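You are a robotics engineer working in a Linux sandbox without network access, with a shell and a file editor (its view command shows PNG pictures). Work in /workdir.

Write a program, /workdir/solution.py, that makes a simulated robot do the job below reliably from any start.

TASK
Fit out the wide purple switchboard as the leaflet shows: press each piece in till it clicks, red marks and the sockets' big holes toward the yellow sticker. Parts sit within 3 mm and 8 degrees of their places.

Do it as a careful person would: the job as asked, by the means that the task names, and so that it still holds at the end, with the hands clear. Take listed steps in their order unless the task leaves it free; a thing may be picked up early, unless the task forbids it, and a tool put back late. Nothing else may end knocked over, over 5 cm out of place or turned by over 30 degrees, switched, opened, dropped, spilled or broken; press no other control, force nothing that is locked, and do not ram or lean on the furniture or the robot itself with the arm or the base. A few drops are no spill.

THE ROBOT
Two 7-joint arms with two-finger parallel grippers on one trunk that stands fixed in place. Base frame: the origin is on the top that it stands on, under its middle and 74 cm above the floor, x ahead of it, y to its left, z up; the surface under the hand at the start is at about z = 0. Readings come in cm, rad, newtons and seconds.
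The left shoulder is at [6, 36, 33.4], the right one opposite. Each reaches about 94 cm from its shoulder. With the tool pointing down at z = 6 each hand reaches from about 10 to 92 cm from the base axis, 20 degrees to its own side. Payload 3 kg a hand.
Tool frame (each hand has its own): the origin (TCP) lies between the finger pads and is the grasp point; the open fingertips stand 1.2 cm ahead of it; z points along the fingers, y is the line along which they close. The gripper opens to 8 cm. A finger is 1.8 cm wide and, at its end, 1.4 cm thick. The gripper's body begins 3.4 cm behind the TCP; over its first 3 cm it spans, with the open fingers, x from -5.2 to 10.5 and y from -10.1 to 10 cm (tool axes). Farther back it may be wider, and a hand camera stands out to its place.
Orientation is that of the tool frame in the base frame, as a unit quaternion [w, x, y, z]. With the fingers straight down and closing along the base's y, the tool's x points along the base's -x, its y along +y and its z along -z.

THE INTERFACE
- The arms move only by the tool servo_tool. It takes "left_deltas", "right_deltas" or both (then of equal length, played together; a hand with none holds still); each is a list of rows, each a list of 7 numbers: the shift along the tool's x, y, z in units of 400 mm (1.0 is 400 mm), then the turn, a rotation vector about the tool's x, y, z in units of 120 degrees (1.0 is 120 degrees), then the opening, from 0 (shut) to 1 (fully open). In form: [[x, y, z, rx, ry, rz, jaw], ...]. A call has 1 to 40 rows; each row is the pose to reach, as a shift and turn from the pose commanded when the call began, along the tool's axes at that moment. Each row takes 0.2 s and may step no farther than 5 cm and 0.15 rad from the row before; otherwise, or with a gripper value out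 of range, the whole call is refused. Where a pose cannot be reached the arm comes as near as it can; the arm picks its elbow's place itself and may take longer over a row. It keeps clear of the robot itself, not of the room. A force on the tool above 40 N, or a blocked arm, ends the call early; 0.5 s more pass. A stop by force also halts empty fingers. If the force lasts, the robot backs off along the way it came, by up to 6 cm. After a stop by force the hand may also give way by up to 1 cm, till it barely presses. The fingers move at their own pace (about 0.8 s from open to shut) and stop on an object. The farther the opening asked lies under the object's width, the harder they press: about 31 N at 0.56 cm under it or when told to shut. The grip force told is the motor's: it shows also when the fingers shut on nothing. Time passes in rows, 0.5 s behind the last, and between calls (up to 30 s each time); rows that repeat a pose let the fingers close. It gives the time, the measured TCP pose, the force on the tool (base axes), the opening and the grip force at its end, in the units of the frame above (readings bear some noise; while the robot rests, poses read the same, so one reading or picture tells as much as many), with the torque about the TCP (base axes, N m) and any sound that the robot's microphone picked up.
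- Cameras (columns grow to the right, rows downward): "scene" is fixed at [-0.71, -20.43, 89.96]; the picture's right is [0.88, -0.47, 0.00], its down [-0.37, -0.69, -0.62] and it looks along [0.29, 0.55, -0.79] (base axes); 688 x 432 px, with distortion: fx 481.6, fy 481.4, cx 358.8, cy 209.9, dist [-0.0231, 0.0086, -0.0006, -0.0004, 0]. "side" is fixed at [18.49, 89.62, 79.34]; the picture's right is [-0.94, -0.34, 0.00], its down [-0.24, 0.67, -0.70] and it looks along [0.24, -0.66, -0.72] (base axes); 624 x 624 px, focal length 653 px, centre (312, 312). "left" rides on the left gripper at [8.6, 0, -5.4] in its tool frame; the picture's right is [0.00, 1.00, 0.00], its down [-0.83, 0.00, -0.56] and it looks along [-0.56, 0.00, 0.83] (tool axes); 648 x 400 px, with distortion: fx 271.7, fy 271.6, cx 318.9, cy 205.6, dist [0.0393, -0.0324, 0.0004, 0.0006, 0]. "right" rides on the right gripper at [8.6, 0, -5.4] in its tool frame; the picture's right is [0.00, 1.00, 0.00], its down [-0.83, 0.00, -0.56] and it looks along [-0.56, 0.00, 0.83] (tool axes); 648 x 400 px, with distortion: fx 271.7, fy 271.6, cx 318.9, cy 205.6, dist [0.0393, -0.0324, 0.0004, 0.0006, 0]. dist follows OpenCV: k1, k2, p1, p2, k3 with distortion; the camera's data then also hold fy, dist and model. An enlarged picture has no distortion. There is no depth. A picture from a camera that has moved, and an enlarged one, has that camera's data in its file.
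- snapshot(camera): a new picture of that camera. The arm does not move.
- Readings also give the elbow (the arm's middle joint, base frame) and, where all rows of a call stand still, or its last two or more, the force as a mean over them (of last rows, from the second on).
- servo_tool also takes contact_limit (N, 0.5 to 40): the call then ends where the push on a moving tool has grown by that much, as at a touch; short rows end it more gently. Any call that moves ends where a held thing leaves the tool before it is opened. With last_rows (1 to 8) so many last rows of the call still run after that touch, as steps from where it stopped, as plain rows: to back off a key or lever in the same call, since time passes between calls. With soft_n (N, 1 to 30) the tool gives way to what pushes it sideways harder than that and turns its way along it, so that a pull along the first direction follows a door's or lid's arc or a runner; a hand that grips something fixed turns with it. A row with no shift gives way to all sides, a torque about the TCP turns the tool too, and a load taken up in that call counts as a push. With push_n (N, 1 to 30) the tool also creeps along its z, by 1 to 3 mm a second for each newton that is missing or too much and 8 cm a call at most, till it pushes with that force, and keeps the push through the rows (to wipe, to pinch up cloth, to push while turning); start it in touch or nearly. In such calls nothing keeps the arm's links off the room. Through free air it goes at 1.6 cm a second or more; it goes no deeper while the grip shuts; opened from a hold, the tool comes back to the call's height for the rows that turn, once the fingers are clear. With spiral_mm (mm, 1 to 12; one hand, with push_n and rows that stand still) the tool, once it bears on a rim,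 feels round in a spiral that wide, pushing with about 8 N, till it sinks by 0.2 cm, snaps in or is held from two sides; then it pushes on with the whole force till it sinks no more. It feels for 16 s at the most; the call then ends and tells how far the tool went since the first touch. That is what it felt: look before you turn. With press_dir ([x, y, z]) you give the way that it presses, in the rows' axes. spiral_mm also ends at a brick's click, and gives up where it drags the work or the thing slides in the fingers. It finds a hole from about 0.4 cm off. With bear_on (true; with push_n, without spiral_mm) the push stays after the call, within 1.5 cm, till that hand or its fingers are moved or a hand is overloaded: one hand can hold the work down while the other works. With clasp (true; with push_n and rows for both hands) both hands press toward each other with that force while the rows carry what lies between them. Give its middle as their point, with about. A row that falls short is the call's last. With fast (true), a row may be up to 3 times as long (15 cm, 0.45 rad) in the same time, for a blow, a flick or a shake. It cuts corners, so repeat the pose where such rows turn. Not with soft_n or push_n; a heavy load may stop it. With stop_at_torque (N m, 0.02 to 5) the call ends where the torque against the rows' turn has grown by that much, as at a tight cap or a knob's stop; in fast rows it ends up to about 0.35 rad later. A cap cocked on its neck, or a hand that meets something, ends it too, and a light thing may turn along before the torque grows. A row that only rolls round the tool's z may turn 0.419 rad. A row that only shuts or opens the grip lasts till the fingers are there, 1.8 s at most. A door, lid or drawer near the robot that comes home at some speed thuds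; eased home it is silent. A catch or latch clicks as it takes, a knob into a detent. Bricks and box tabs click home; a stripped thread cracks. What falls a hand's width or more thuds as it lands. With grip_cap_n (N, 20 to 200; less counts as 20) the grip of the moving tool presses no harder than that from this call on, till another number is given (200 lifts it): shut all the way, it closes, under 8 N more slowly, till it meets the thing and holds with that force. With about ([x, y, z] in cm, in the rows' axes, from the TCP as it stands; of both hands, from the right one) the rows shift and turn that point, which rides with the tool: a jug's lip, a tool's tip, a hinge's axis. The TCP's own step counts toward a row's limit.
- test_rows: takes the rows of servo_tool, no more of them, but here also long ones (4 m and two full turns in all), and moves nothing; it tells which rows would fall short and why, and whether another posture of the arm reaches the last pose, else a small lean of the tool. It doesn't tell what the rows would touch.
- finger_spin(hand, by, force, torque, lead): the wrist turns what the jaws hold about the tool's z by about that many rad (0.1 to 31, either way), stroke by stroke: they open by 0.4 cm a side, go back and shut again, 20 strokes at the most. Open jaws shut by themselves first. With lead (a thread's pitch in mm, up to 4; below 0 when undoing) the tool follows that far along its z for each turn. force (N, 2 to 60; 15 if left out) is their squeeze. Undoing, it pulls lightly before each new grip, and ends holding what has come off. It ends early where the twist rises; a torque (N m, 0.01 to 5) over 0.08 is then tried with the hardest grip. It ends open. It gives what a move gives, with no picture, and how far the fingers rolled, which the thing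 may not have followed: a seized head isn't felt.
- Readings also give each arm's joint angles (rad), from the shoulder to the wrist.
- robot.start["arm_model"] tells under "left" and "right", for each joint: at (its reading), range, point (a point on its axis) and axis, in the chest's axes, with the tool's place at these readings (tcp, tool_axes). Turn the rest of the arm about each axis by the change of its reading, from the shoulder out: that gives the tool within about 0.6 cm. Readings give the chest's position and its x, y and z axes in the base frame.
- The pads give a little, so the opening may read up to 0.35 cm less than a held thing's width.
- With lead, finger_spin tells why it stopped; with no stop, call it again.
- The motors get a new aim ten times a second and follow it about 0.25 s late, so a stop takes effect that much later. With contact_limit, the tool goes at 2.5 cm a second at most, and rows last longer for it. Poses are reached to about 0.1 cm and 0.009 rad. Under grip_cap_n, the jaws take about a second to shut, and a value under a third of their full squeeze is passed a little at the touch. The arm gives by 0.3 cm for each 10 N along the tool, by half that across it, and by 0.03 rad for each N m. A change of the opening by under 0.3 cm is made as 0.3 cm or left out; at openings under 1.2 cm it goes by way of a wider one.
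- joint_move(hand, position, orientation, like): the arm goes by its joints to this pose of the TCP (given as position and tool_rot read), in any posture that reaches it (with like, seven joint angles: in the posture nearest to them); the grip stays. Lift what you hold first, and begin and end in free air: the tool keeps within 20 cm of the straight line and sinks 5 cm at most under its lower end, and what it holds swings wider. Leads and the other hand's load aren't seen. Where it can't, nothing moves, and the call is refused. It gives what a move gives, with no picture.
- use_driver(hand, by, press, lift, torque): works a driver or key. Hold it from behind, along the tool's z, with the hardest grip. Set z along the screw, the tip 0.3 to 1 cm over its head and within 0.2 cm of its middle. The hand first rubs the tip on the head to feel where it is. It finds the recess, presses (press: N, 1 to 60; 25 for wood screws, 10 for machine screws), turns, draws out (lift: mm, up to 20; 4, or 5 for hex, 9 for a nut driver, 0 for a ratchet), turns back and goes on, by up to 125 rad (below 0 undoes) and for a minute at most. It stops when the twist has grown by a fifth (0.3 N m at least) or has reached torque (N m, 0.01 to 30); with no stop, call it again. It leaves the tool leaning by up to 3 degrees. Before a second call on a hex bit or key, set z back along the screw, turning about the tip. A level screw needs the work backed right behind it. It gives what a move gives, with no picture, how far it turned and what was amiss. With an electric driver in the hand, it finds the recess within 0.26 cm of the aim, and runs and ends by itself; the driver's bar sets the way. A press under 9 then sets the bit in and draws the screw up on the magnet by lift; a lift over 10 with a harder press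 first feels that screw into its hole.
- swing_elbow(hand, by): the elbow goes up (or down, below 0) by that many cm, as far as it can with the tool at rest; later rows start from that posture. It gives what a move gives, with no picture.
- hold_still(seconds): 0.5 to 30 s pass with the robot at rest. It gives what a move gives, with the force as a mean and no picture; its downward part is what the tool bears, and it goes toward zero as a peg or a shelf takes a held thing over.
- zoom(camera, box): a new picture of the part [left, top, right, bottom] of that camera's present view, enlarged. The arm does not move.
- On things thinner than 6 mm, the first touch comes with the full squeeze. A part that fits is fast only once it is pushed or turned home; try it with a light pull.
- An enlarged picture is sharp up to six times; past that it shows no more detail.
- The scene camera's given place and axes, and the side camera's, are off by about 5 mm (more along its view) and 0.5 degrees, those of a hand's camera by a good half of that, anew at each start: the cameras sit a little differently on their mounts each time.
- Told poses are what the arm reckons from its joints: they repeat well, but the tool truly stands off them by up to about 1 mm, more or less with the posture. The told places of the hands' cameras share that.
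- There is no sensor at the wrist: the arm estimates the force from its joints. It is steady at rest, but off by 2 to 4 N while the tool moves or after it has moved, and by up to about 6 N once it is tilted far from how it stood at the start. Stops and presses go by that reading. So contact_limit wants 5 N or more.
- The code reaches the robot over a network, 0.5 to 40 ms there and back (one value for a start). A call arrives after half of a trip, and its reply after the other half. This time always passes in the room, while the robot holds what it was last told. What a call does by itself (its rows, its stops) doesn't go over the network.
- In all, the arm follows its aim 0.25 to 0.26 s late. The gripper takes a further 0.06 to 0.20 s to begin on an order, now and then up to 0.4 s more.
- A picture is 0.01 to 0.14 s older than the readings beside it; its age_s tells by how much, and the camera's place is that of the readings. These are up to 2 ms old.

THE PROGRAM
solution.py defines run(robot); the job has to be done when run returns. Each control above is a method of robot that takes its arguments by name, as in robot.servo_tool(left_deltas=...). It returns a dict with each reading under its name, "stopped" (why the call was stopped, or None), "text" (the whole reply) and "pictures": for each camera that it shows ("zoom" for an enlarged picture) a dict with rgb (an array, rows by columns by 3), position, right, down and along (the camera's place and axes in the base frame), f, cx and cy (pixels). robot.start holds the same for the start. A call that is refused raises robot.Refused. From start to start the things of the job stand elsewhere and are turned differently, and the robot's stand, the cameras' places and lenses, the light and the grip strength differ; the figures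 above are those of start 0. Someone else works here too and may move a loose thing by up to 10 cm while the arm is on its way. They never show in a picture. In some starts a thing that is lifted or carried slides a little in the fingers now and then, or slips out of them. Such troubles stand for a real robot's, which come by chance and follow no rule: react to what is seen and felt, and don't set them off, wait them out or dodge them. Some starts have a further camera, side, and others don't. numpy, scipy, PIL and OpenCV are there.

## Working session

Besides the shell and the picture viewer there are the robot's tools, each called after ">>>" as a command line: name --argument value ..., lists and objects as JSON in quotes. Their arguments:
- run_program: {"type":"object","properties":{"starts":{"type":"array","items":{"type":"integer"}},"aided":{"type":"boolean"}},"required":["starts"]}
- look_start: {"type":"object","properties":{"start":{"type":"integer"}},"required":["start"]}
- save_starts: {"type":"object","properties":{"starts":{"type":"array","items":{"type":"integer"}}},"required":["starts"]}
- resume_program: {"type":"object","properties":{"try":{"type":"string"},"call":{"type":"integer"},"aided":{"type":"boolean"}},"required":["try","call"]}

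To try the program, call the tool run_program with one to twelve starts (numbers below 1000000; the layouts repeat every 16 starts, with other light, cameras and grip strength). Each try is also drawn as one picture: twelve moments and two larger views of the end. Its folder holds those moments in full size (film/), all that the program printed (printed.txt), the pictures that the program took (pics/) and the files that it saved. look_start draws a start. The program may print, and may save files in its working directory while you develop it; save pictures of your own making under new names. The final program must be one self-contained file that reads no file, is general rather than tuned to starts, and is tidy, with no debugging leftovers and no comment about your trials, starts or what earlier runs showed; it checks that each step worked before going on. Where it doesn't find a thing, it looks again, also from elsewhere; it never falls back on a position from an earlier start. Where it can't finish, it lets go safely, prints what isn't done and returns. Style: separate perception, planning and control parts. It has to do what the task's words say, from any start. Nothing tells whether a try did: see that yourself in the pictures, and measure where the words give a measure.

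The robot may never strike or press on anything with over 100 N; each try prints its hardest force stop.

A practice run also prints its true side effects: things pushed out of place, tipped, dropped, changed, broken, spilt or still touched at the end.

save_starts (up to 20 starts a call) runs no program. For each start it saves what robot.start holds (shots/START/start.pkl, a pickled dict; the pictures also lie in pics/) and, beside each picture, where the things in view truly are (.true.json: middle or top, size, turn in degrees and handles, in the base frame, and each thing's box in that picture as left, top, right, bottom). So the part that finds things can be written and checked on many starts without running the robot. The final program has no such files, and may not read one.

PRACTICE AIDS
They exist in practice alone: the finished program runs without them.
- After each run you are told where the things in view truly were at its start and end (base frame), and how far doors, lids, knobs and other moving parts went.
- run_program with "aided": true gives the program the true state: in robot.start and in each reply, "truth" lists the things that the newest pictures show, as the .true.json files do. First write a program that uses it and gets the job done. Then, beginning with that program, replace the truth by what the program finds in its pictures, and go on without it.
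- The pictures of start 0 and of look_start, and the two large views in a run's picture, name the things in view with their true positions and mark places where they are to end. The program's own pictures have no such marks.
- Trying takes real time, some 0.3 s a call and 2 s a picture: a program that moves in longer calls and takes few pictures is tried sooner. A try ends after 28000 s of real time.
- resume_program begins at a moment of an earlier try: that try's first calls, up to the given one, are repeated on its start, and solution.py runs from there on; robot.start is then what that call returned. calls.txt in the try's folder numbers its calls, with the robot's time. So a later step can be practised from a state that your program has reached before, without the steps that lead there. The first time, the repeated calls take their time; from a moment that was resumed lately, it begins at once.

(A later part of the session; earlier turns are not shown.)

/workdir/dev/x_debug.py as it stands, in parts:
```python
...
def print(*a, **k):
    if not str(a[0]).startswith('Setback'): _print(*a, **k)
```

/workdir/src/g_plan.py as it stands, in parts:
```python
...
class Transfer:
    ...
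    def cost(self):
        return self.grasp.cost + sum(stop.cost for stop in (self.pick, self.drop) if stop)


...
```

>>> run_program --starts '[1,3,8,10,11,13]'

```text
start 1: the program ran to its end; ended at 2238 s after 1059 calls; force stops 1, the hardest at 40 N; side effects: none; picture: runs/029_start1/film.png
truly, at the start (base frame, cm): wide purple switchboard middle [33.3, 8.8, 2.5], turned -86.0 degrees; clip-in switch middle [18.8, 10.2, 1.1], turned 53.0 degrees; clip-in switch middle [28.7, 35.7, 1.1], turned -10.0 degrees; clip-in switch middle [36.5, 30.3, 1.1], turned -104.0 degrees; clip-in switch middle [38.2, 39.4, 1.1], turned -50.0 degrees; clip-in switch middle [16.5, 18.2, 1.1], turned 76.0 degrees; clip-in blank middle [55.1, 32.8, 0.9], turned -150.0 degrees; neon indicator middle [17.4, 2.0, 1.1], turned 52.0 degrees; clip-in socket middle [22.2, -11.8, 0.8], turned -69.0 degrees; clip-in socket middle [30.3, -12.0, 0.8], turned -87.0 degrees; fan regulator middle [39.7, -12.2, 2.0], turned -164.0 degrees; fuse holder middle [41.2, -22.2, 0.9], turned 45.0 degrees; regulator knob middle [16.7, 24.1, 0.9], turned 169.0 degrees; blue fuse middle [7.6, 11.1, 1.4], turned -140.0 degrees; switchboard leaflet middle [54.9, 6.3, 13.3], turned -89.0 degrees; long side middle [45.0, 51.0, 2.0], turned -2.0 degrees
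truly, at the end (base frame, cm): wide purple switchboard middle [33.3, 8.8, 2.5], turned -86.0 degrees; clip-in switch middle [29.3, 8.5, 4.7], turned -86.0 degrees; clip-in switch middle [29.0, 12.1, 4.7], turned -86.0 degrees; clip-in switch middle [28.8, 15.7, 4.7], turned -86.0 degrees; clip-in switch middle [29.6, 4.9, 4.7], turned -86.0 degrees; clip-in switch middle [29.9, 1.3, 4.7], turned -86.0 degrees; clip-in blank middle [30.1, -2.3, 4.5], turned 94.0 degrees; neon indicator middle [28.5, 19.3, 4.7], turned 94.0 degrees; clip-in socket middle [36.4, 7.2, 4.6], turned -86.0 degrees; clip-in socket middle [35.9, 14.1, 4.6], turned -86.0 degrees; fan regulator middle [37.0, 0.0, 4.6], turned -86.0 degrees; fuse holder middle [35.5, 19.8, 4.5], turned 94.0 degrees; regulator knob middle [37.0, 0.0, 6.3], turned -86.0 degrees; blue fuse middle [18.0, -3.6, 0.9], turned -90.0 degrees
Stopping: the fuse cannot be brought to its place.
Not fitted: fuse.

start 3: the program ran to its end; ended at 1288 s after 648 calls; force stops 1, the hardest at 40 N; side effects: none; picture: runs/029_start3/film.png
truly, at the start (base frame, cm): wide purple switchboard middle [35.8, 13.2, 2.5], turned -89.0 degrees; clip-in switch middle [17.4, 20.2, 1.1], turned -79.0 degrees; clip-in switch middle [17.0, 13.4, 1.1], turned 118.0 degrees; clip-in switch middle [47.7, 6.9, 1.1], turned -178.0 degrees; clip-in switch middle [39.6, 32.5, 1.1], turned -18.0 degrees; clip-in switch middle [20.0, 26.9, 1.1], turned -160.0 degrees; clip-in blank middle [54.3, 42.6, 0.9], turned 32.0 degrees; neon indicator middle [27.9, -5.4, 1.1], turned -93.0 degrees; clip-in socket middle [53.4, -15.2, 0.8], turned 55.0 degrees; clip-in socket middle [24.8, -12.5, 0.8], turned 1.0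 degrees; fan regulator middle [39.7, -10.4, 2.0], turned 93.0 degrees; fuse holder middle [12.7, 1.0, 0.9], turned 117.0 degrees; regulator knob middle [47.0, -1.9, 0.9], turned 80.0 degrees; blue fuse middle [24.1, 10.2, 1.4], turned 147.0 degrees; switchboard leaflet middle [61.9, 14.5, 13.3], turned -90.0 degrees; long side middle [50.0, 56.0, 2.0], turned -2.0 degrees
truly, at the end (base frame, cm): wide purple switchboard middle [36.1, 13.2, 2.5], turned -90.0 degrees; clip-in switch middle [32.0, 20.4, 4.7], turned -90.0 degrees; clip-in switch middle [32.1, 13.2, 4.7], turned -90.0 degrees; clip-in switch middle [32.1, 16.8, 4.7], turned -90.0 degrees; clip-in switch middle [32.1, 6.0, 4.7], turned -90.0 degrees; clip-in switch middle [32.1, 9.6, 4.7], turned -90.0 degrees; clip-in blank middle [32.1, 2.4, 4.5], turned 90.0 degrees; neon indicator middle [32.0, 24.0, 4.7], turned -90.0 degrees; clip-in socket middle [39.0, 18.4, 4.6], turned -89.0 degrees; clip-in socket middle [39.1, 11.5, 4.6], turned -90.0 degrees; fan regulator middle [39.1, 4.2, 4.6], turned -90.0 degrees; fuse holder middle [39.0, 24.1, 4.5], turned 91.0 degrees; regulator knob middle [39.1, 4.2, 6.3], turned -90.0 degrees; blue fuse middle [39.0, 24.1, 5.4], turned 90.0 degrees
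All parts are fitted.

start 8: the program ran to its end; ended at 5324 s after 2305 calls; force stops 0; side effects: none; picture: runs/029_start8/film.png
truly, at the start (base frame, cm): wide purple switchboard middle [35.4, 12.9, 2.5], turned -90.0 degrees; clip-in switch middle [29.1, 34.3, 1.1], turned -6.0 degrees; clip-in switch middle [21.2, 39.1, 1.1], turned -166.0 degrees; clip-in switch middle [56.7, 41.6, 1.1], turned -43.0 degrees; clip-in switch middle [13.1, 15.7, 1.1], turned -172.0 degrees; clip-in switch middle [24.3, 30.8, 1.1], turned -179.0 degrees; clip-in blank middle [41.5, 32.5, 0.9], turned -84.0 degrees; neon indicator middle [45.3, -5.6, 1.1], turned 120.0 degrees; clip-in socket middle [39.1, -16.7, 0.8], turned -1.0 degrees; clip-in socket middle [18.1, -1.0, 0.8], turned 159.0 degrees; fan regulator middle [54.8, -14.2, 2.0], turned -149.0 degrees; fuse holder middle [32.7, -7.2, 0.9], turned 77.0 degrees; regulator knob middle [23.7, 20.7, 0.9], turned -46.0 degrees; blue fuse middle [31.6, -17.6, 1.4], turned 31.0 degrees; switchboard leaflet middle [61.9, 14.5, 13.3], turned -90.0 degrees; long side middle [50.0, 56.0, 2.0], turned -2.0 degrees
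truly, at the end (base frame, cm): wide purple switchboard middle [35.8, 13.0, 2.5], turned -89.0 degrees; clip-in switch middle [31.7, 20.1, 4.7], turned -89.0 degrees; clip-in switch middle [31.8, 9.3, 4.7], turned -89.0 degrees; clip-in switch middle [31.8, 12.9, 4.7], turned -89.0 degrees; clip-in switch middle [31.7, 16.5, 4.7], turned -89.0 degrees; clip-in switch middle [35.1, 4.3, 6.5], turned 99.0 degrees; clip-in blank middle [41.5, 32.5, 0.9], turned -84.0 degrees; neon indicator middle [45.3, -5.6, 1.1], turned 120.0 degrees; clip-in socket middle [38.8, 11.2, 4.6], turned -89.0 degrees; clip-in socket middle [38.7, 18.1, 4.6], turned -90.0 degrees; fan regulator middle [38.9, 3.9, 4.6], turned -89.0 degrees; fuse holder middle [38.7, 23.8, 4.5], turned 91.0 degrees; regulator knob middle [23.7, 20.7, 0.9], turned -46.0 degrees; blue fuse middle [31.6, -17.6, 1.4], turned 31.0 degrees
Stopping: the switch cannot be brought to its place.
Not fitted: switch, blank, neon indicator, knob, fuse.

start 10: the program ran to its end; ended at 2671 s after 1227 calls; force stops 2, the hardest at 40 N; side effects: none; picture: runs/029_start10/film.png
truly, at the start (base frame, cm): wide purple switchboard middle [36.5, 24.5, 2.5], turned -90.0 degrees; clip-in switch middle [17.3, 47.7, 1.1], turned -108.0 degrees; clip-in switch middle [32.2, 45.6, 1.1], turned 110.0 degrees; clip-in switch middle [39.8, 44.5, 1.1], turned -6.0 degrees; clip-in switch middle [19.6, 29.2, 1.1], turned 52.0 degrees; clip-in switch middle [38.3, 52.1, 1.1], turned -92.0 degrees; clip-in blank middle [47.7, 50.6, 0.9], turned -30.0 degrees; neon indicator middle [15.5, -10.5, 1.1], turned 16.0 degrees; clip-in socket middle [29.1, -7.3, 0.8], turned 172.0 degrees; clip-in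 socket middle [29.2, 4.6, 0.8], turned 39.0 degrees; fan regulator middle [46.1, 4.1, 2.0], turned 43.0 degrees; fuse holder middle [15.7, 7.4, 0.9], turned 47.0 degrees; regulator knob middle [37.3, 2.2, 0.9], turned -6.0 degrees; blue fuse middle [19.0, -1.2, 1.4], turned -109.0 degrees; switchboard leaflet middle [61.9, 24.5, 13.3], turned -90.0 degrees; long side middle [50.0, 66.0, 2.0], turned -2.0 degrees
truly, at the end (base frame, cm): wide purple switchboard middle [36.9, 24.9, 2.5], turned -90.0 degrees; clip-in switch middle [32.9, 17.7, 4.7], turned -90.0 degrees; clip-in switch middle [32.9, 24.9, 4.7], turned -90.0 degrees; clip-in switch middle [32.9, 28.5, 4.7], turned -90.0 degrees; clip-in switch middle [33.0, 32.1, 4.7], turned -90.0 degrees; clip-in switch middle [32.9, 21.3, 4.7], turned -90.0 degrees; clip-in blank middle [32.8, 14.1, 4.5], turned -90.0 degrees; neon indicator middle [33.0, 35.7, 4.7], turned 90.0 degrees; clip-in socket middle [39.9, 29.9, 4.6], turned -91.0 degrees; clip-in socket middle [39.9, 23.0, 4.6], turned -90.0 degrees; fan regulator middle [39.9, 15.7, 4.6], turned -90.0 degrees; fuse holder middle [40.0, 35.6, 4.5], turned 90.0 degrees; regulator knob middle [39.9, 15.7, 6.3], turned -90.0 degrees; blue fuse middle [33.4, 5.6, 0.9], turned 93.0 degrees
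Stopping: the fuse cannot be brought to its place.
Not fitted: fuse.

start 11: the program ran to its end; ended at 1473 s after 703 calls; force stops 0; side effects: none; picture: runs/029_start11/film.png
truly, at the start (base frame, cm): wide purple switchboard middle [37.8, 7.7, 2.5], turned -95.0 degrees; clip-in switch middle [25.0, 1.8, 1.1], turned -164.0 degrees; clip-in switch middle [23.3, 33.3, 1.1], turned -173.0 degrees; clip-in switch middle [22.9, 12.1, 1.1], turned 124.0 degrees; clip-in switch middle [21.7, 21.7, 1.1], turned 167.0 degrees; clip-in switch middle [41.5, 30.2, 1.1], turned -147.0 degrees; clip-in blank middle [43.9, 40.6, 0.9], turned 120.0 degrees; neon indicator middle [9.5, 4.7, 1.1], turned -171.0 degrees; clip-in socket middle [26.0, -13.7, 0.8], turned 52.0 degrees; clip-in socket middle [14.3, -15.2, 0.8], turned 29.0 degrees; fan regulator middle [43.6, -12.0, 2.0], turned 72.0 degrees; fuse holder middle [41.8, -22.7, 0.9], turned 79.0 degrees; regulator knob middle [35.9, -14.6, 0.9], turned 66.0 degrees; blue fuse middle [11.8, 21.7, 1.4], turned -76.0 degrees; switchboard leaflet middle [61.4, 11.5, 13.3], turned -92.0 degrees; yellow lamp dome middle [44.0, -30.0, 2.9], turned -90.0 degrees
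truly, at the end (base frame, cm): wide purple switchboard middle [37.9, 7.8, 2.5], turned -95.0 degrees; clip-in switch middle [34.2, 11.7, 4.7], turned -95.0 degrees; clip-in switch middle [33.9, 8.2, 4.7], turned -95.0 degrees; clip-in switch middle [33.3, 1.0, 4.7], turned -95.0 degrees; clip-in switch middle [34.5, 15.3, 4.7], turned -95.0 degrees; clip-in switch middle [33.6, 4.6, 4.7], turned -95.0 degrees; clip-in blank middle [33.0, -2.6, 4.5], turned -94.0 degrees; neon indicator middle [34.8, 18.9, 4.7], turned -95.0 degrees; clip-in socket middle [41.3, 12.7, 4.6], turned -95.0 degrees; clip-in socket middle [40.7, 5.8, 4.6], turned -96.0 degrees; fan regulator middle [40.1, -1.5, 4.6], turned -95.0 degrees; fuse holder middle [41.8, 18.3, 4.5], turned -95.0 degrees; regulator knob middle [40.1, -1.5, 6.3], turned -94.0 degrees; blue fuse middle [41.8, 18.3, 5.4], turned -95.0 degrees
All parts are fitted.

start 13: the program ran to its end; ended at 2794 s after 1466 calls; force stops 2, the hardest at 48 N; side effects: none; picture: runs/029_start13/film.png
truly, at the start (base frame, cm): wide purple switchboard middle [30.4, 10.4, 2.5], turned -88.0 degrees; clip-in switch middle [30.6, 32.4, 1.1], turned -70.0 degrees; clip-in switch middle [14.3, 8.6, 1.1], turned -105.0 degrees; clip-in switch middle [12.6, 15.8, 1.1], turned 0.0 degrees; clip-in switch middle [39.7, 33.3, 1.1], turned -30.0 degrees; clip-in switch middle [19.8, 38.0, 1.1], turned 49.0 degrees; clip-in blank middle [12.2, 25.0, 0.9], turned -20.0 degrees; neon indicator middle [39.3, -21.1, 1.1], turned 166.0 degrees; clip-in socket middle [14.7, -23.5, 0.8], turned 138.0 degrees; clip-in socket middle [11.6, -0.6, 0.8], turned 120.0 degrees; fan regulator middle [50.3, -13.8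, 2.0], turned 7.0 degrees; fuse holder middle [4.7, -13.2, 0.9], turned 60.0 degrees; regulator knob middle [26.5, -13.7, 0.9], turned -115.0 degrees; blue fuse middle [19.4, -11.4, 1.4], turned -144.0 degrees; long side middle [45.0, 51.0, 2.0], turned -2.0 degrees; long side middle [45.0, 57.5, 2.0], turned 2.0 degrees
truly, at the end (base frame, cm): wide purple switchboard middle [31.0, 10.4, 2.5], turned -88.0 degrees; clip-in switch middle [26.8, 17.5, 4.7], turned -88.0 degrees; clip-in switch middle [26.9, 13.9, 4.7], turned -88.0 degrees; clip-in switch middle [27.1, 6.7, 4.7], turned -88.0 degrees; clip-in switch middle [27.0, 10.3, 4.7], turned -88.0 degrees; clip-in switch middle [27.2, 3.1, 4.7], turned -88.0 degrees; clip-in blank middle [27.3, -0.5, 4.5], turned 91.0 degrees; neon indicator middle [26.6, 21.1, 4.7], turned 92.0 degrees; clip-in socket middle [34.0, 8.7, 4.6], turned -88.0 degrees; clip-in socket middle [33.8, 15.6, 4.6], turned -88.0 degrees; fan regulator middle [34.3, 1.4, 4.6], turned -88.0 degrees; fuse holder middle [33.6, 21.3, 4.5], turned 92.0 degrees; regulator knob middle [29.8, 0.5, 6.3], turned -58.0 degrees; blue fuse middle [33.7, 21.3, 5.4], turned -88.0 degrees
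Stopping: the knob cannot be brought to its place.
Not fitted: knob.
```

```bash
cd /workdir/runs; cat > ../dev/rs.sh <<'E'
rs () { awk -v a=${2:-0} -v b=${3:-99999} '{n=substr($0,2,4)+0} n>=a&&n<=b' $1/debug.txt | grep -E "SETBACK|DELIB|part_astray|=====|Traceback" | grep -v "test drop" | sed 's/ t *[0-9.]* r *[0-9]*\]//; s/next_transfer ===========/=>/; s/ (.*s)$//; s/ ([-0-9., ]*) / /; s/!!!!!! SETBACK/!!/; s/part_astray/~/; s/near \[[^]]*\] views//; s/  */ /g' | grep -vE "t0.0 cost.*(direct|STAGE.*t0.0)$" | cut -c1-170; }
E
. ../dev/rs.sh; for s in 1 3 11; do echo == $s; rs 029_start$s | head -42; done
```

```text
== 1
[ 16 => socket
[ 25 DELIBERATE lift [ 20.52 -10.04 14.32] y-23.6 t175.0
[ 45 ~ socket 4: [20.1 -5.13 1.53] y-147.6 t179.7 score 0.70 sup 0.88
[ 45 => socket
[ 69 ~ socket 4: [ 16.52 -13.49 -0.03] y122.1 t0.4 score 1.00 sup 1.00
[ 69 => socket
[ 78 DELIBERATE lift [ 30.13 -15.3 14.9 ] y56.1 t166.3
[ 102 ~ socket 4: [ 32.13 -15.55 -0.04] y-105.7 t0.4 score 1.00 sup 1.00
[ 102 => socket
[ 112 DELIBERATE above [34.54 13.01 13.96] y-46.8 t170.8
[ 133 ~ socket 4: [35.01 13.63 4.96] y-82.6 t1.0 score 1.00 sup 1.00
[ 133 => socket
[ 155 ~ socket 4: [ 30. -11.94 -0.05] y0.1 t0.2 score 1.00 sup 1.00
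[ 155 => socket
[ 164 DELIBERATE lift [ 31.66 -10.41 14.4 ] y90.0 t168.5
[ 188 ~ socket 4: [23.42 -8.92 -0.04] y-16.0 t0.6 score 0.98 sup 0.99
[ 188 => socket
[ 210 => socket
[ 234 => regulator
[ 244 DELIBERATE mid [36.48 1.56 13.97] y-87.3 t173.2
[ 264 ~ regulator 4: [29.5 -9.9 -0. ] y62.5 t0.0 score 1.00 sup 1.00
[ 264 => regulator
[ 286 => fuse holder
[ 310 => switch
[ 332 => switch
[ 357 => switch
[ 380 => switch
[ 403 => switch
[ 416 => switch
[ 439 => blank
[ 455 => blank
[ 478 => neon indicator
[ 504 => knob
[ 526 => fuse
[ 537 DELIBERATE lift [13.65 10.48 14.6 ] y28.1 t174.3
[ 561 ~ fuse 4: [13.34 9.81 -0.11] y42.1 t1.1 score 0.64 sup 0.93
[ 561 => fuse
[ 571 DELIBERATE lift [13.31 8.49 13.37] y25.2 t165.8
[ 594 ~ fuse 4: [11.53 6.7 2.96] y-134.7 t77.2 score 0.00 sup 0.13
[ 627 ~ fuse 4: [21.51 23.15 0.81] y171.6 t89.3 score 0.65 sup 0.83
[ 627 => fuse
[ 629 !! the fuse has to be taken in another way
== 3
[ 34 => socket
[ 57 => socket
[ 82 => regulator
[ 92 DELIBERATE above [41.2 2.43 13.98] y-108.9 t172.1
[ 115 ~ regulator 4: [31.86 8.75 8.61] y55.5 t154.0 score 0.76 sup 0.96
[ 115 => regulator
[ 139 ~ regulator 4: [38.45 -8.35 1.61] y44.4 t69.8 score 0.76 sup 0.84
[ 139 => regulator
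[ 163 ~ regulator 4: [39.01 -8.35 -0.1 ] y-1.1 t0.1 score 1.00 sup 1.00
[ 163 => regulator
[ 173 DELIBERATE above [39.89 2.68 14.02] y-75.3 t174.9
[ 196 ~ regulator 4: [39.53 4.1 4.22] y-89.5 t29.9 score 0.99 sup 0.99
[ 196 => regulator
[ 219 ~ regulator 4: [39. -8.99 -0.04] y-134.8 t0.2 score 1.00 sup 1.00
[ 219 => regulator
[ 230 DELIBERATE above [37.17 3.91 14.02] y80.0 t175.4
[ 253 ~ regulator 4: [37.6 3.92 4.95] y-87.9 t0.3 score 1.00 sup 1.00
[ 253 => regulator
[ 274 ~ regulator 4: [38.98 -8.97 -0.04] y-90.0 t0.2 score 1.00 sup 1.00
[ 274 => regulator
[ 286 DELIBERATE low [38.96 4.1 9.97] y-22.6 t179.4
[ 309 ~ regulator 4: [38.85 4.15 2.7 ] y-89.5 t0.6 score 1.00 sup 1.00
[ 309 => regulator
[ 321 => fuse holder
[ 336 => fuse holder
[ 359 => switch
[ 369 DELIBERATE lift [22.01 18.56 13.92] y64.2 t174.2
[ 393 ~ switch 4: [19.13 19.82 -0. ] y-78.8 t0.0 score 0.99 sup 0.99
[ 393 => switch
[ 415 => switch
[ 437 => switch
[ 460 => switch
[ 470 !! the right arm finds no free way
[ 470 => switch
[ 482 => switch
[ 505 => switch
[ 517 => switch
[ 539 => blank
[ 555 => blank
[ 577 => neon indicator
[ 602 => knob
[ 624 => fuse
== 11
[ 16 => socket
[ 39 => socket
[ 52 DELIBERATE low [40.09 5.13 9.38] y61.9 t179.3
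[ 74 ~ socket 4: [40.51 5.76 3.93] y-95.4 t1.0 score 1.00 sup 1.00
[ 74 => socket
[ 86 => regulator
[ 109 => fuse holder
[ 121 DELIBERATE low [41.27 17.95 9.53] y-16.3 t179.2
[ 142 ~ fuse holder 4: [41.57 18.34 4.53] y-94.5 t6.4 score 0.96 sup 0.96
[ 142 => fuse holder
[ 155 => switch
[ 165 DELIBERATE mid [37.49 19.36 13.37] y-56.4 t172.7
[ 186 ~ switch 4: [38.3 29.38 1. ] y41.6 t78.3 score 0.83 sup 0.83
[ 186 => switch
[ 195 !! the fingers did not close on the switch
[ 217 ~ switch 4: [31.7 35.22 1.04] y41.6 t77.9 score 0.84 sup 0.84
[ 217 => switch
[ 243 ~ switch 4: [ 23.94 -14.86 0. ] y90.6 t0.0 score 0.85 sup 0.94
[ 243 => switch
[ 268 => switch
[ 291 => switch
[ 315 => switch
[ 341 => switch
[ 356 => switch
[ 366 DELIBERATE mid [34.62 0.24 13.7 ] y-73.9 t165.5
[ 388 ~ switch 4: [33.74 8.17 3.76] y-94.6 t4.4 score 0.96 sup 0.96
[ 399 ~ switch 4: [17.31 11.15 2.05] y-7.1 t179.6 score 0.68 sup 0.86
[ 399 => switch
[ 423 ~ switch 4: [ 26.24 -17.21 3.13] y67.0 t174.0 score 0.30 sup 0.38
[ 444 ~ switch 4: [ 28.06 -18.06 -0. ] y-118.4 t0.0 score 1.00 sup 1.00
[ 444 => switch
[ 454 DELIBERATE mid [31.95 -5.36 13.7 ] y-12.5 t172.6
[ 478 ~ switch 4: [21.91 -3.14 -0. ] y-127.4 t0.0 score 1.00 sup 1.00
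[ 478 => switch
[ 500 => blank
[ 522 => neon indicator
[ 538 => neon indicator
[ 562 => knob
[ 572 DELIBERATE above [37.88 -1.79 14.04] y78.9 t164.1
[ 594 ~ knob 4: [30.81 -2.26 8.13] y133.0 t81.6 score 0.27 sup 0.51
[ 603 ~ knob 4: [40.15 -1.59 5.47] y-96.4 t8.4 score 0.97 sup 0.97
[ 603 => knob
```

```bash
cd /workdir/runs; cat > ../dev/rs.sh <<'E'
rs () { awk -v a=${2:-0} -v b=${3:-99999} '{n=substr($0,2,index($0," t")-2)+0} n>=a&&n<=b' $1/debug.txt | grep -E "SETBACK|DELIB|part_astray|=====|Traceback" | grep -v "test drop" | sed -E 's/ t *[0-9.]+ r *[0-9]+\]//; s/next_transfer ===========/=>/; s/ \([0-9.]+s\)$//; s/ \([-0-9., ]*\) / /; s/!!!!!! SETBACK/!!/; s/part_astray/~/; s/near \[[^]]*\] views//; s/ +/ /g' | grep -vE "t0.0 cost.*(direct|STAGE.*t0.0)$" | cut -c1-170; }
E
. ../dev/rs.sh; rs 029_start1 620 | head -16; echo; rs 029_start10 | grep -A22 -m1 "~ fuse [0-9]"; echo; rs 029_start13 | grep -A16 -m1 "~ knob"; echo; rs 029_start8 | tail -n +22| head -24
```

```text
[ 627 ~ fuse 4: [21.51 23.15 0.81] y171.6 t89.3 score 0.65 sup 0.83
[ 627 => fuse right from [21.51 23.15 0.81] y171.6 t89.3 cost 22.2 grasp 11.1 w 2.6 p90 r0 sh0.5 STAGE [ 33. -15. 1.1] y-45.0 t40.0
[ 629 !! the fuse has to be taken in another way
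[ 629 => fuse right from [21.61 23.12 0.8 ] y171.1 t89.5 cost 27.3 grasp 16.8 w 3.6 p105 r0 sh0.5 STAGE [ 33. -15. 0.46] y-45.0 t50.0
[ 652 ~ fuse 4: [ 32.56 -14.41 0.82] y-45.1 t89.5 score 0.71 sup 0.89
[ 652 => fuse left from [ 32.56 -14.41 0.82] y-45.1 t89.5 cost 14.3 grasp 10.8 w 3.6 p90 r0 sh0.25 STAGE [18. -6. 0.75] y-90.0 t30.0
[ 675 ~ fuse 4: [17.91 -5.07 0.83] y-95.6 t90.0 score 0.75 sup 0.93
[ 675 => fuse left from [17.91 -5.07 0.83] y-95.6 t90.0 cost 16.7 grasp 14.8 w 2.6 p105 r0 sh0.5 STAGE [18. -6. 1.06] y-90.0 t60.0
[ 696 ~ fuse 4: [17.83 -5.28 0.83] y-94.2 t90.4 score 0.83 sup 0.92
[ 696 => fuse left from [17.83 -5.28 0.83] y-94.2 t90.4 cost 16.8 grasp 14.7 w 2.6 p105 r0 sh0.5 STAGE [18. -6. 1.06] y-90.0 t60.0
[ 717 ~ fuse 4: [18.14 -4.79 0.84] y-86.6 t90.1 score 0.72 sup 0.90
[ 717 => fuse left from [18.14 -4.79 0.84] y-86.6 t90.1 cost 19.0 grasp 16.8 w 2.6 p105 r0 sh0.5 STAGE [18. -6. 0.98] y-90.0 t60.0
[ 719 !! the fuse has to be taken in another way
[ 719 => fuse left from [18.17 -4.8 0.84] y-86.6 t90.0 cost 16.8 grasp 13.1 w 2.6 p90 r0 sh0.5 STAGE [18. -6. 1.03] y-90.0 t40.0
[ 740 ~ fuse 4: [17.97 -4.79 0.85] y-92.3 t90.9 score 0.77 sup 0.93
[ 740 => fuse left from [17.97 -4.79 0.85] y-92.3 t90.9 cost 19.3 grasp 16.3 w 2.6 p90 r0 sh0.72 STAGE [18. -6. 0.89] y-90.0 t40.0

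[ 657 ~ fuse 4: [32.07 22.39 8.48] y68.1 t153.9 score 0.09 sup 0.38
[ 667 ~ fuse 4: [32.15 21.66 8.48] y-134.4 t172.6 score 0.27 sup 0.48
[ 677 ~ fuse 4: [20.55 12.3 0.69] y60.0 t89.8 score 0.51 sup 0.92
[ 685 ~ fuse 3: [32.44 25.28 3.59] y92.4 t27.0 score 0.00 sup 0.71
[ 700 ~ fuse 4: [32.3 28.39 9.48] y170.0 t168.0 score 0.25 sup 0.47
[ 722 ~ fuse 4: [ 24.4 -16.32 3.48] y131.7 t90.1 score 0.10 sup 0.36
[ 739 => NONE
[ 739 !! no fuse is to be seen where it can be taken
[ 759 ~ fuse 4: [32.06 26.21 8.13] y-104.4 t141.9 score 0.07 sup 0.37
[ 770 ~ fuse 4: [20.53 12.34 0.75] y59.1 t92.1 score 0.69 sup 0.87
[ 770 => fuse right from [20.53 12.34 0.75] y59.1 t92.1 cost 12.9 grasp 11.1 w 2.6 p90 r0 sh0.5 STAGE [33. 3. 1.1] y-45.0 t40.0
[ 793 ~ fuse 4: [32.25 3.08 0.73] y-46.0 t88.9 score 0.71 sup 0.90
[ 793 => fuse right from [32.25 3.08 0.73] y-46.0 t88.9 cost 15.1 grasp 11.2 w 3.6 p90 r0 sh0.5 STAGE [33. 3. 0.72] y-45.0 t30.0
[ 814 ~ fuse 4: [31.83 3.86 0.76] y-34.6 t90.0 score 0.71 sup 0.90
[ 814 => fuse right from [31.83 3.86 0.76] y-34.6 t90.0 cost 19.2 grasp 16.2 w 3.6 p90 r0 sh0.72 STAGE [33. 3. 0.51] y-45.0 t30.0
[ 835 ~ fuse 4: [32.05 4.29 0.81] y-50.9 t90.3 score 0.71 sup 0.90
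[ 835 => fuse right from [32.05 4.29 0.81] y-50.9 t90.3 cost 13.5 grasp 11.1 w 2.6 p90 r0 sh0.5 STAGE [33. 3. 1.1] y-45.0 t40.0
[ 857 ~ fuse 4: [32.13 4.23 0.67] y-44.9 t87.0 score 0.72 sup 0.91
[ 857 => fuse right from [32.13 4.23 0.67] y-44.9 t87.0 cost 16.3 grasp 13.2 w 3.6 p90 r0 sh0.5 STAGE [33. 3. 0.62] y-45.0 t30.0
[ 878 ~ fuse 4: [31.88 3.14 0.73] y-50.4 t90.5 score 0.72 sup 0.91
[ 878 => fuse right from [31.88 3.14 0.73] y-50.4 t90.5 cost 13.8 grasp 11.1 w 2.6 p90 r0 sh0.5 STAGE [33. 3. 1.1] y-45.0 t40.0
[ 900 ~ fuse 4: [32.94 4.39 0.81] y-34.1 t90.5 score 0.71 sup 0.89
[ 900 => fuse right from [32.94 4.39 0.81] y-34.1 t90.5 cost 15.9 grasp 13.1 w 3.6 p90 r0 sh0.5 STAGE [33. 3. 0.62] y-45.0 t30.0

[ 752 ~ knob 4: [ 27.86 -17.34 1.91] y-73.8 t179.8 score 0.62 sup 0.78
[ 752 => knob left from [ 27.86 -17.34 1.91] y-73.8 t179.8 cost 24.7 grasp 22.3 w 2.6 p150 r0 sh0.25 STAGE [ 33. -12. 1.53] y0.0 t100.0
[ 775 ~ knob 4: [ 32.99 -12.57 1.47] y125.8 t89.5 score 0.96 sup 0.96
[ 775 => knob left from [ 32.99 -12.57 1.47] y125.8 t89.5 cost 9.6 grasp 8.3 w 2.6 p90 r0 sh0 STAGE [ 33. -12. 0.97] y180.0 t40.0
[ 796 ~ knob 4: [ 33.54 -12.31 0. ] y-174.1 t0.0 score 0.98 sup 0.98
[ 808 DELIBERATE low [33.79 1.32 10.79] y61.9 t179.3
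[ 832 ~ knob 4: [29.76 0.39 4.88] y93.1 t95.7 score 0.65 sup 0.82
[ 855 => NONE
[ 855 !! no knob is to be seen where it can be taken
[ 875 ~ knob 4: [30.59 0.84 7.11] y-52.4 t122.1 score 0.49 sup 0.62
[ 885 ~ knob 4: [29.51 7.44 4.38] y91.3 t94.8 score 0.38 sup 0.87
[ 894 ~ knob 4: [26.9 3.53 5.93] y-155.6 t83.9 score 0.16 sup 0.49
[ 903 ~ knob 4: [38.5 -1. 2.07] y89.4 t85.9 score 0.60 sup 0.76
[ 903 => NONE
[ 903 !! no knob is to be seen where it can be taken
[ 923 ~ knob 4: [29.87 0.45 7.23] y110.4 t171.7 score 0.48 sup 0.60
[ 932 ~ knob 4: [44.64 -0.2 1.36] y92.8 t73.6 score 0.14 sup 0.48

[ 351 ~ switch 4: [35.56 5.19 6.47] y-6.6 t100.8 score 0.51 sup 0.64
[ 360 ~ switch 4: [41.28 13.19 3.19] y-179.6 t63.2 score 0.30 sup 1.00
[ 369 ~ switch 4: [39.36 16.54 6.59] y-122.4 t155.3 score 0.13 sup 0.38
[ 378 ~ switch 4: [54.08 -2.67 -0. ] y-0.1 t0.0 score 0.17 sup 0.90
[ 393 ~ switch 3: [31.47 20.19 3.72] y90.2 t0.4 score 0.24 sup 1.00
[ 402 ~ switch 4: [31.44 20.35 3.55] y90.1 t5.4 score 0.23 sup 0.77
[ 418 ~ switch 4: [31.2 20.29 7.21] y-157.3 t169.0 score 0.32 sup 0.41
[ 427 ~ switch 4: [39.47 5.58 6.41] y113.9 t153.9 score 0.15 sup 0.43
[ 440 ~ switch 3: [38.17 23.85 3.62] y90.3 t3.7 score 0.24 sup 0.80
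[ 447 ~ switch 3: [38.58 24.1 7.09] y163.3 t165.9 score 0.32 sup 0.42
[ 461 ~ switch 4: [38.66 5.41 6.91] y-127.9 t177.2 score 0.25 sup 0.39
[ 470 ~ switch 4: [31.32 20.04 3.73] y-89.8 t6.3 score 0.60 sup 0.91
[ 485 ~ switch 4: [40.22 25.43 10.72] y114.4 t165.9 score 0.13 sup 0.26
[ 495 ~ switch 4: [36.97 17.98 6.89] y-9.8 t178.8 score 0.31 sup 0.39
[ 510 ~ switch 4: [38.42 25.49 3.83] y-89.4 t13.1 score 0.08 sup 0.42
[ 519 ~ switch 4: [43.35 13.04 5.94] y-180.0 t141.3 score 0.26 sup 0.40
[ 564 ~ switch 4: [31.78 20.13 7.08] y-156.1 t173.8 score 0.39 sup 0.50
[ 573 ~ switch 4: [38.78 19.63 6.87] y-170.9 t178.4 score 0.18 sup 0.31
[ 582 ~ switch 4: [41.38 13.05 3.18] y-179.6 t62.3 score 0.28 sup 0.92
[ 592 ~ switch 4: [31.39 16.55 3.76] y-89.4 t3.9 score 0.92 sup 0.92
[ 607 ~ switch 4: [35.47 5.34 7.56] y51.9 t102.7 score 0.41 sup 0.52
[ 617 ~ switch 4: [31.65 16.66 3.19] y-89.4 t12.9 score 0.14 sup 0.87
[ 633 ~ switch 4: [31.43 20.11 3.86] y-90.3 t5.0 score 0.86 sup 0.86
[ 642 ~ switch 4: [43.4 13.05 6.76] y179.4 t138.7 score 0.27 sup 0.37
```

```bash
cd /workdir/runs; python3 - <<'E'
import cv2,glob,numpy as np
rows=[]
for run,n in (('029_start8',351),('029_start13',832),('029_start10',677)):
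    fs=[f for f in sorted(glob.glob(run+'/z*.jpg')) if int(f[-8:-4])<=n][-4:]; print(fs)
    rows.append(np.hstack([cv2.resize(cv2.imread(f)[:,124:524],(380,380)) for f in fs]))
cv2.imwrite('/tmp/a.png',np.clip(np.vstack(rows)*1.3,0,255).astype(np.uint8))
E
```

```text
['029_start8/z0345.jpg', '029_start8/z0347.jpg', '029_start8/z0349.jpg', '029_start8/z0351.jpg']
['029_start13/z0826.jpg', '029_start13/z0828.jpg', '029_start13/z0830.jpg', '029_start13/z0832.jpg']
['029_start10/z0671.jpg', '029_start10/z0673.jpg', '029_start10/z0675.jpg', '029_start10/z0677.jpg']
```

View /tmp/a.png

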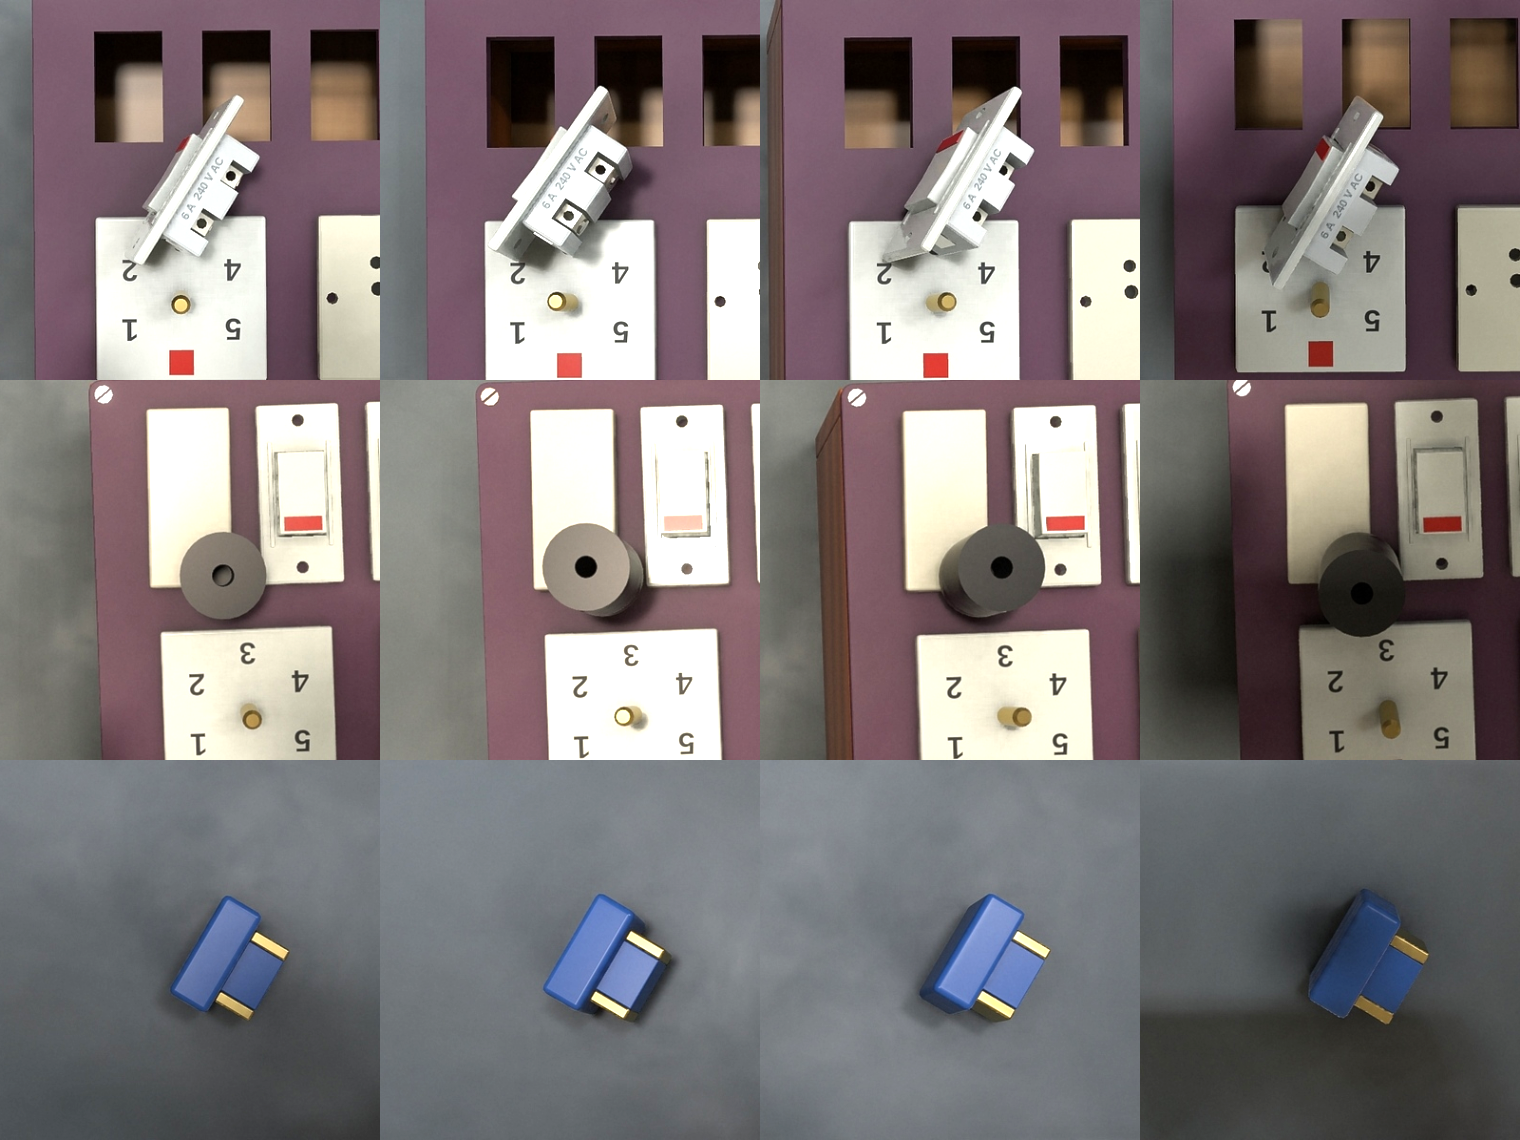

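```bash
cd /workdir/dev; cat dd.py sa.py; cd ../runs; . ../dev/rs.sh; rs 029_start8 | grep -E "~ switch.*\[3[456]\.[0-9]* +[345]\.[0-9]* " | head -20;  rs 029_start13 | grep -E "~ knob.*\[(29|30)\.[0-9]* +-?[01]\.[0-9]* "; rs 029_start8 | head -22
```

```text
from lib import *
def drops():
    out=[]
    for s in (0,2,5,14,12):
        for d in pickle.load(open(f'/workdir/runs/021_start{s}/drops.pkl','rb')):
            d['run']=f'021_start{s}'; d['s']=s; d['kind']=KINDS[d['kind']]
            d['world']=World(d['board'],d['leaflets'],[Part(KINDS[k],f) for k,f in d['loose']],[PLACES[i] for i in d['fitted']])
            out.append(d)
    return out
def sights_of(d):
    vs=[zview(d['run'],n) for n in d['close']]
    return vs,[(v.tool,finger_boxes(v.opening)) for v in vs]
if __name__=='__main__':
    tiles=[]
    for i,d in enumerate(drops()):
        t=d['truth']; print(i,d['s'],d['kind'].name,d['mode'],t['centre'],t.get('yaw'),t.get('tilt'),t.get('foot_top_z'),len(d['close']),np.linalg.norm((d['at']-t['centre'])[:2]).round(1))
        if d['close']:
            v=zview(d['run'],d['close'][0]); im=v.rgb[:,124:524,::-1].astype(np.uint8) if v.rgb.shape[1]==648 else cv2.resize(v.rgb[...,::-1].astype(np.uint8),(648,400))[:,124:524]
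        else: im=np.zeros((400,400,3),np.uint8)
        im=cv2.resize(im,(230,230),interpolation=cv2.INTER_AREA); cv2.putText(im,str(i),(5,20),0,.7,(0,255,255),2); tiles.append(im)
    cv2.imwrite('/tmp/m.png',np.vstack([np.hstack(tiles[i:i+7]) for i in range(0,28,7)]))
from dd import *
D=drops(); rng=np.random.default_rng(int(sys.argv[1]))
for i,d in enumerate(D):
    t=d['truth']; c=np.array(t['centre']); w=d['world']; kind=d['kind']; cv,fs=sights_of(d); sc=w.large_things()+w.small_things()
    p=np.r_[c[:2]+rng.uniform(-1.5,1.5,2),c[2]+rng.uniform(-.8,.8)]
    b=part_astray(kind,p,cv,sc)
    o=[k for k in (SOCKET,SWITCH,KNOB,FUSE,REGULATOR,BLANK) if k.size!=kind.size]; k2=o[rng.integers(len(o))]; f=part_astray(k2,p,cv,sc)
    print(i,kind.name[:6],f"{t.get('tilt',0)}->{tilt_of(b.frame)/DEG:.0f} err {np.linalg.norm(b.middle-c):.1f} {b.score:.2f} | {k2.name[:6]} {f.score:.2f}",end=';  ',flush=True)
    pickle.dump(b.frame,open(f'/tmp/fit{i}.pkl','wb'))
[ 351 ~ switch 4: [35.56 5.19 6.47] y-6.6 t100.8 score 0.51 sup 0.64
[ 607 ~ switch 4: [35.47 5.34 7.56] y51.9 t102.7 score 0.41 sup 0.52
[ 823 ~ switch 4: [35.59 5.38 6.66] y76.5 t111.4 score 0.45 sup 0.56
[ 952 ~ switch 4: [35.41 5.05 6.72] y-10.1 t112.9 score 0.45 sup 0.57
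[ 998 ~ switch 4: [35.53 5.42 7.54] y120.8 t108.2 score 0.43 sup 0.54
[1182 ~ switch 4: [35.89 5.48 6.41] y70.3 t94.4 score 0.53 sup 0.67
[1424 ~ switch 4: [35.76 5.07 6.66] y-7.1 t114.7 score 0.48 sup 0.61
[1561 ~ switch 4: [35.83 5.23 6.5 ] y-7.5 t100.1 score 0.53 sup 0.67
[1750 ~ switch 4: [35.85 5.28 6.58] y-4.3 t103.1 score 0.50 sup 0.63
[1946 ~ switch 4: [35.45 5.48 7.13] y116.2 t106.8 score 0.45 sup 0.57
[2279 ~ switch 4: [35.84 5.42 6.72] y72.3 t113.3 score 0.45 sup 0.57
[ 832 ~ knob 4: [29.76 0.39 4.88] y93.1 t95.7 score 0.65 sup 0.82
[ 875 ~ knob 4: [30.59 0.84 7.11] y-52.4 t122.1 score 0.49 sup 0.62
[ 923 ~ knob 4: [29.87 0.45 7.23] y110.4 t171.7 score 0.48 sup 0.60
[ 943 ~ knob 4: [30.6 1. 7.16] y-59.0 t127.3 score 0.55 sup 0.70
[1074 ~ knob 4: [30.51 1.11 6.76] y-45.4 t117.7 score 0.54 sup 0.68
[1201 ~ knob 4: [30.61 0.8 7.08] y-56.5 t121.1 score 0.48 sup 0.61
[1384 ~ knob 4: [30.66 0.7 7.01] y-79.6 t116.9 score 0.47 sup 0.60
[ 92 DELIBERATE mid [38.93 13.09 14.58] y64.7 t175.9
[ 112 ~ fuse holder 4: [39.25 5.65 5.33] y52.0 t0.2 score 0.96 sup 0.96
[ 112 => fuse holder left from [39.25 5.65 5.33] y52.0 t0.2 cost 0.8 grasp 0.0 w 5.8 p0 r0 sh0 STAGE [21. -6. 0.] y0.0 t0.0
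[ 133 ~ fuse holder 4: [21.06 -5.91 -0.08] y-0.0 t1.9 score 0.99 sup 0.99
[ 133 => fuse holder left from [21.06 -5.91 -0.08] y-0.0 t1.9 cost 1.7 grasp 0.0 w 5.8 p0 r0 sh0.0 direct
[ 166 DELIBERATE lift [27.93 36.76 14.32] y41.1 t172.2
[ 188 ~ switch 4: [34.59 37.15 -0. ] y-76.3 t0.0 score 0.97 sup 0.97
[ 202 DELIBERATE low [31.1 20.25 9.54] y-143.1 t179.6
[ 225 ~ switch 4: [31.25 20.21 3.84] y-89.5 t1.4 score 1.00 sup 1.00
[ 225 => switch right from [31.25 20.21 3.84] y-89.5 t1.4 cost 0.6 grasp 0.0 w 5.8 p0 r0 sh0.0 PRESS
[ 248 DELIBERATE mid [29.65 20.16 14.16] y-87.1 t164.0
[ 269 ~ switch 4: [41.3 13.22 3.15] y-179.5 t62.9 score 0.28 sup 0.93
[ 278 ~ switch 4: [37.31 18.49 6.54] y37.9 t170.5 score 0.17 sup 0.40
[ 289 ~ switch 4: [24.13 9.5 1.01] y43.9 t77.3 score 0.89 sup 0.89
[ 289 => switch right from [24.13 9.5 1.01] y43.9 t77.3 cost 10.6 grasp 7.8 w 5.8 p60 r8 sh0 STAGE [ 21. -12. 0.19] y90.0 t10.0
[ 291 !! the switch has to be taken in another way
[ 291 => switch left from [24.23 9.48 1.04] y44.1 t77.0 cost 12.1 grasp 6.6 w 5.8 p45 r8 sh0 STAGE [21. -6. 0.] y-90.0 t0.0
[ 296 !! the switch has to be taken in another way
[ 296 => switch left from [24.3 9.43 1.03] y44.3 t77.5 cost 15.3 grasp 10.3 w 5.8 p-45 r-8 sh0.25 STAGE [21. -6. 0.32] y0.0 t10.0
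[ 317 ~ switch 4: [20.93 -5.76 -0. ] y-3.0 t0.0 score 0.99 sup 0.99
[ 330 DELIBERATE mid [31.27 13.71 16.59] y132.1 t177.7
[ 351 ~ switch 4: [35.56 5.19 6.47] y-6.6 t100.8 score 0.51 sup 0.64
```

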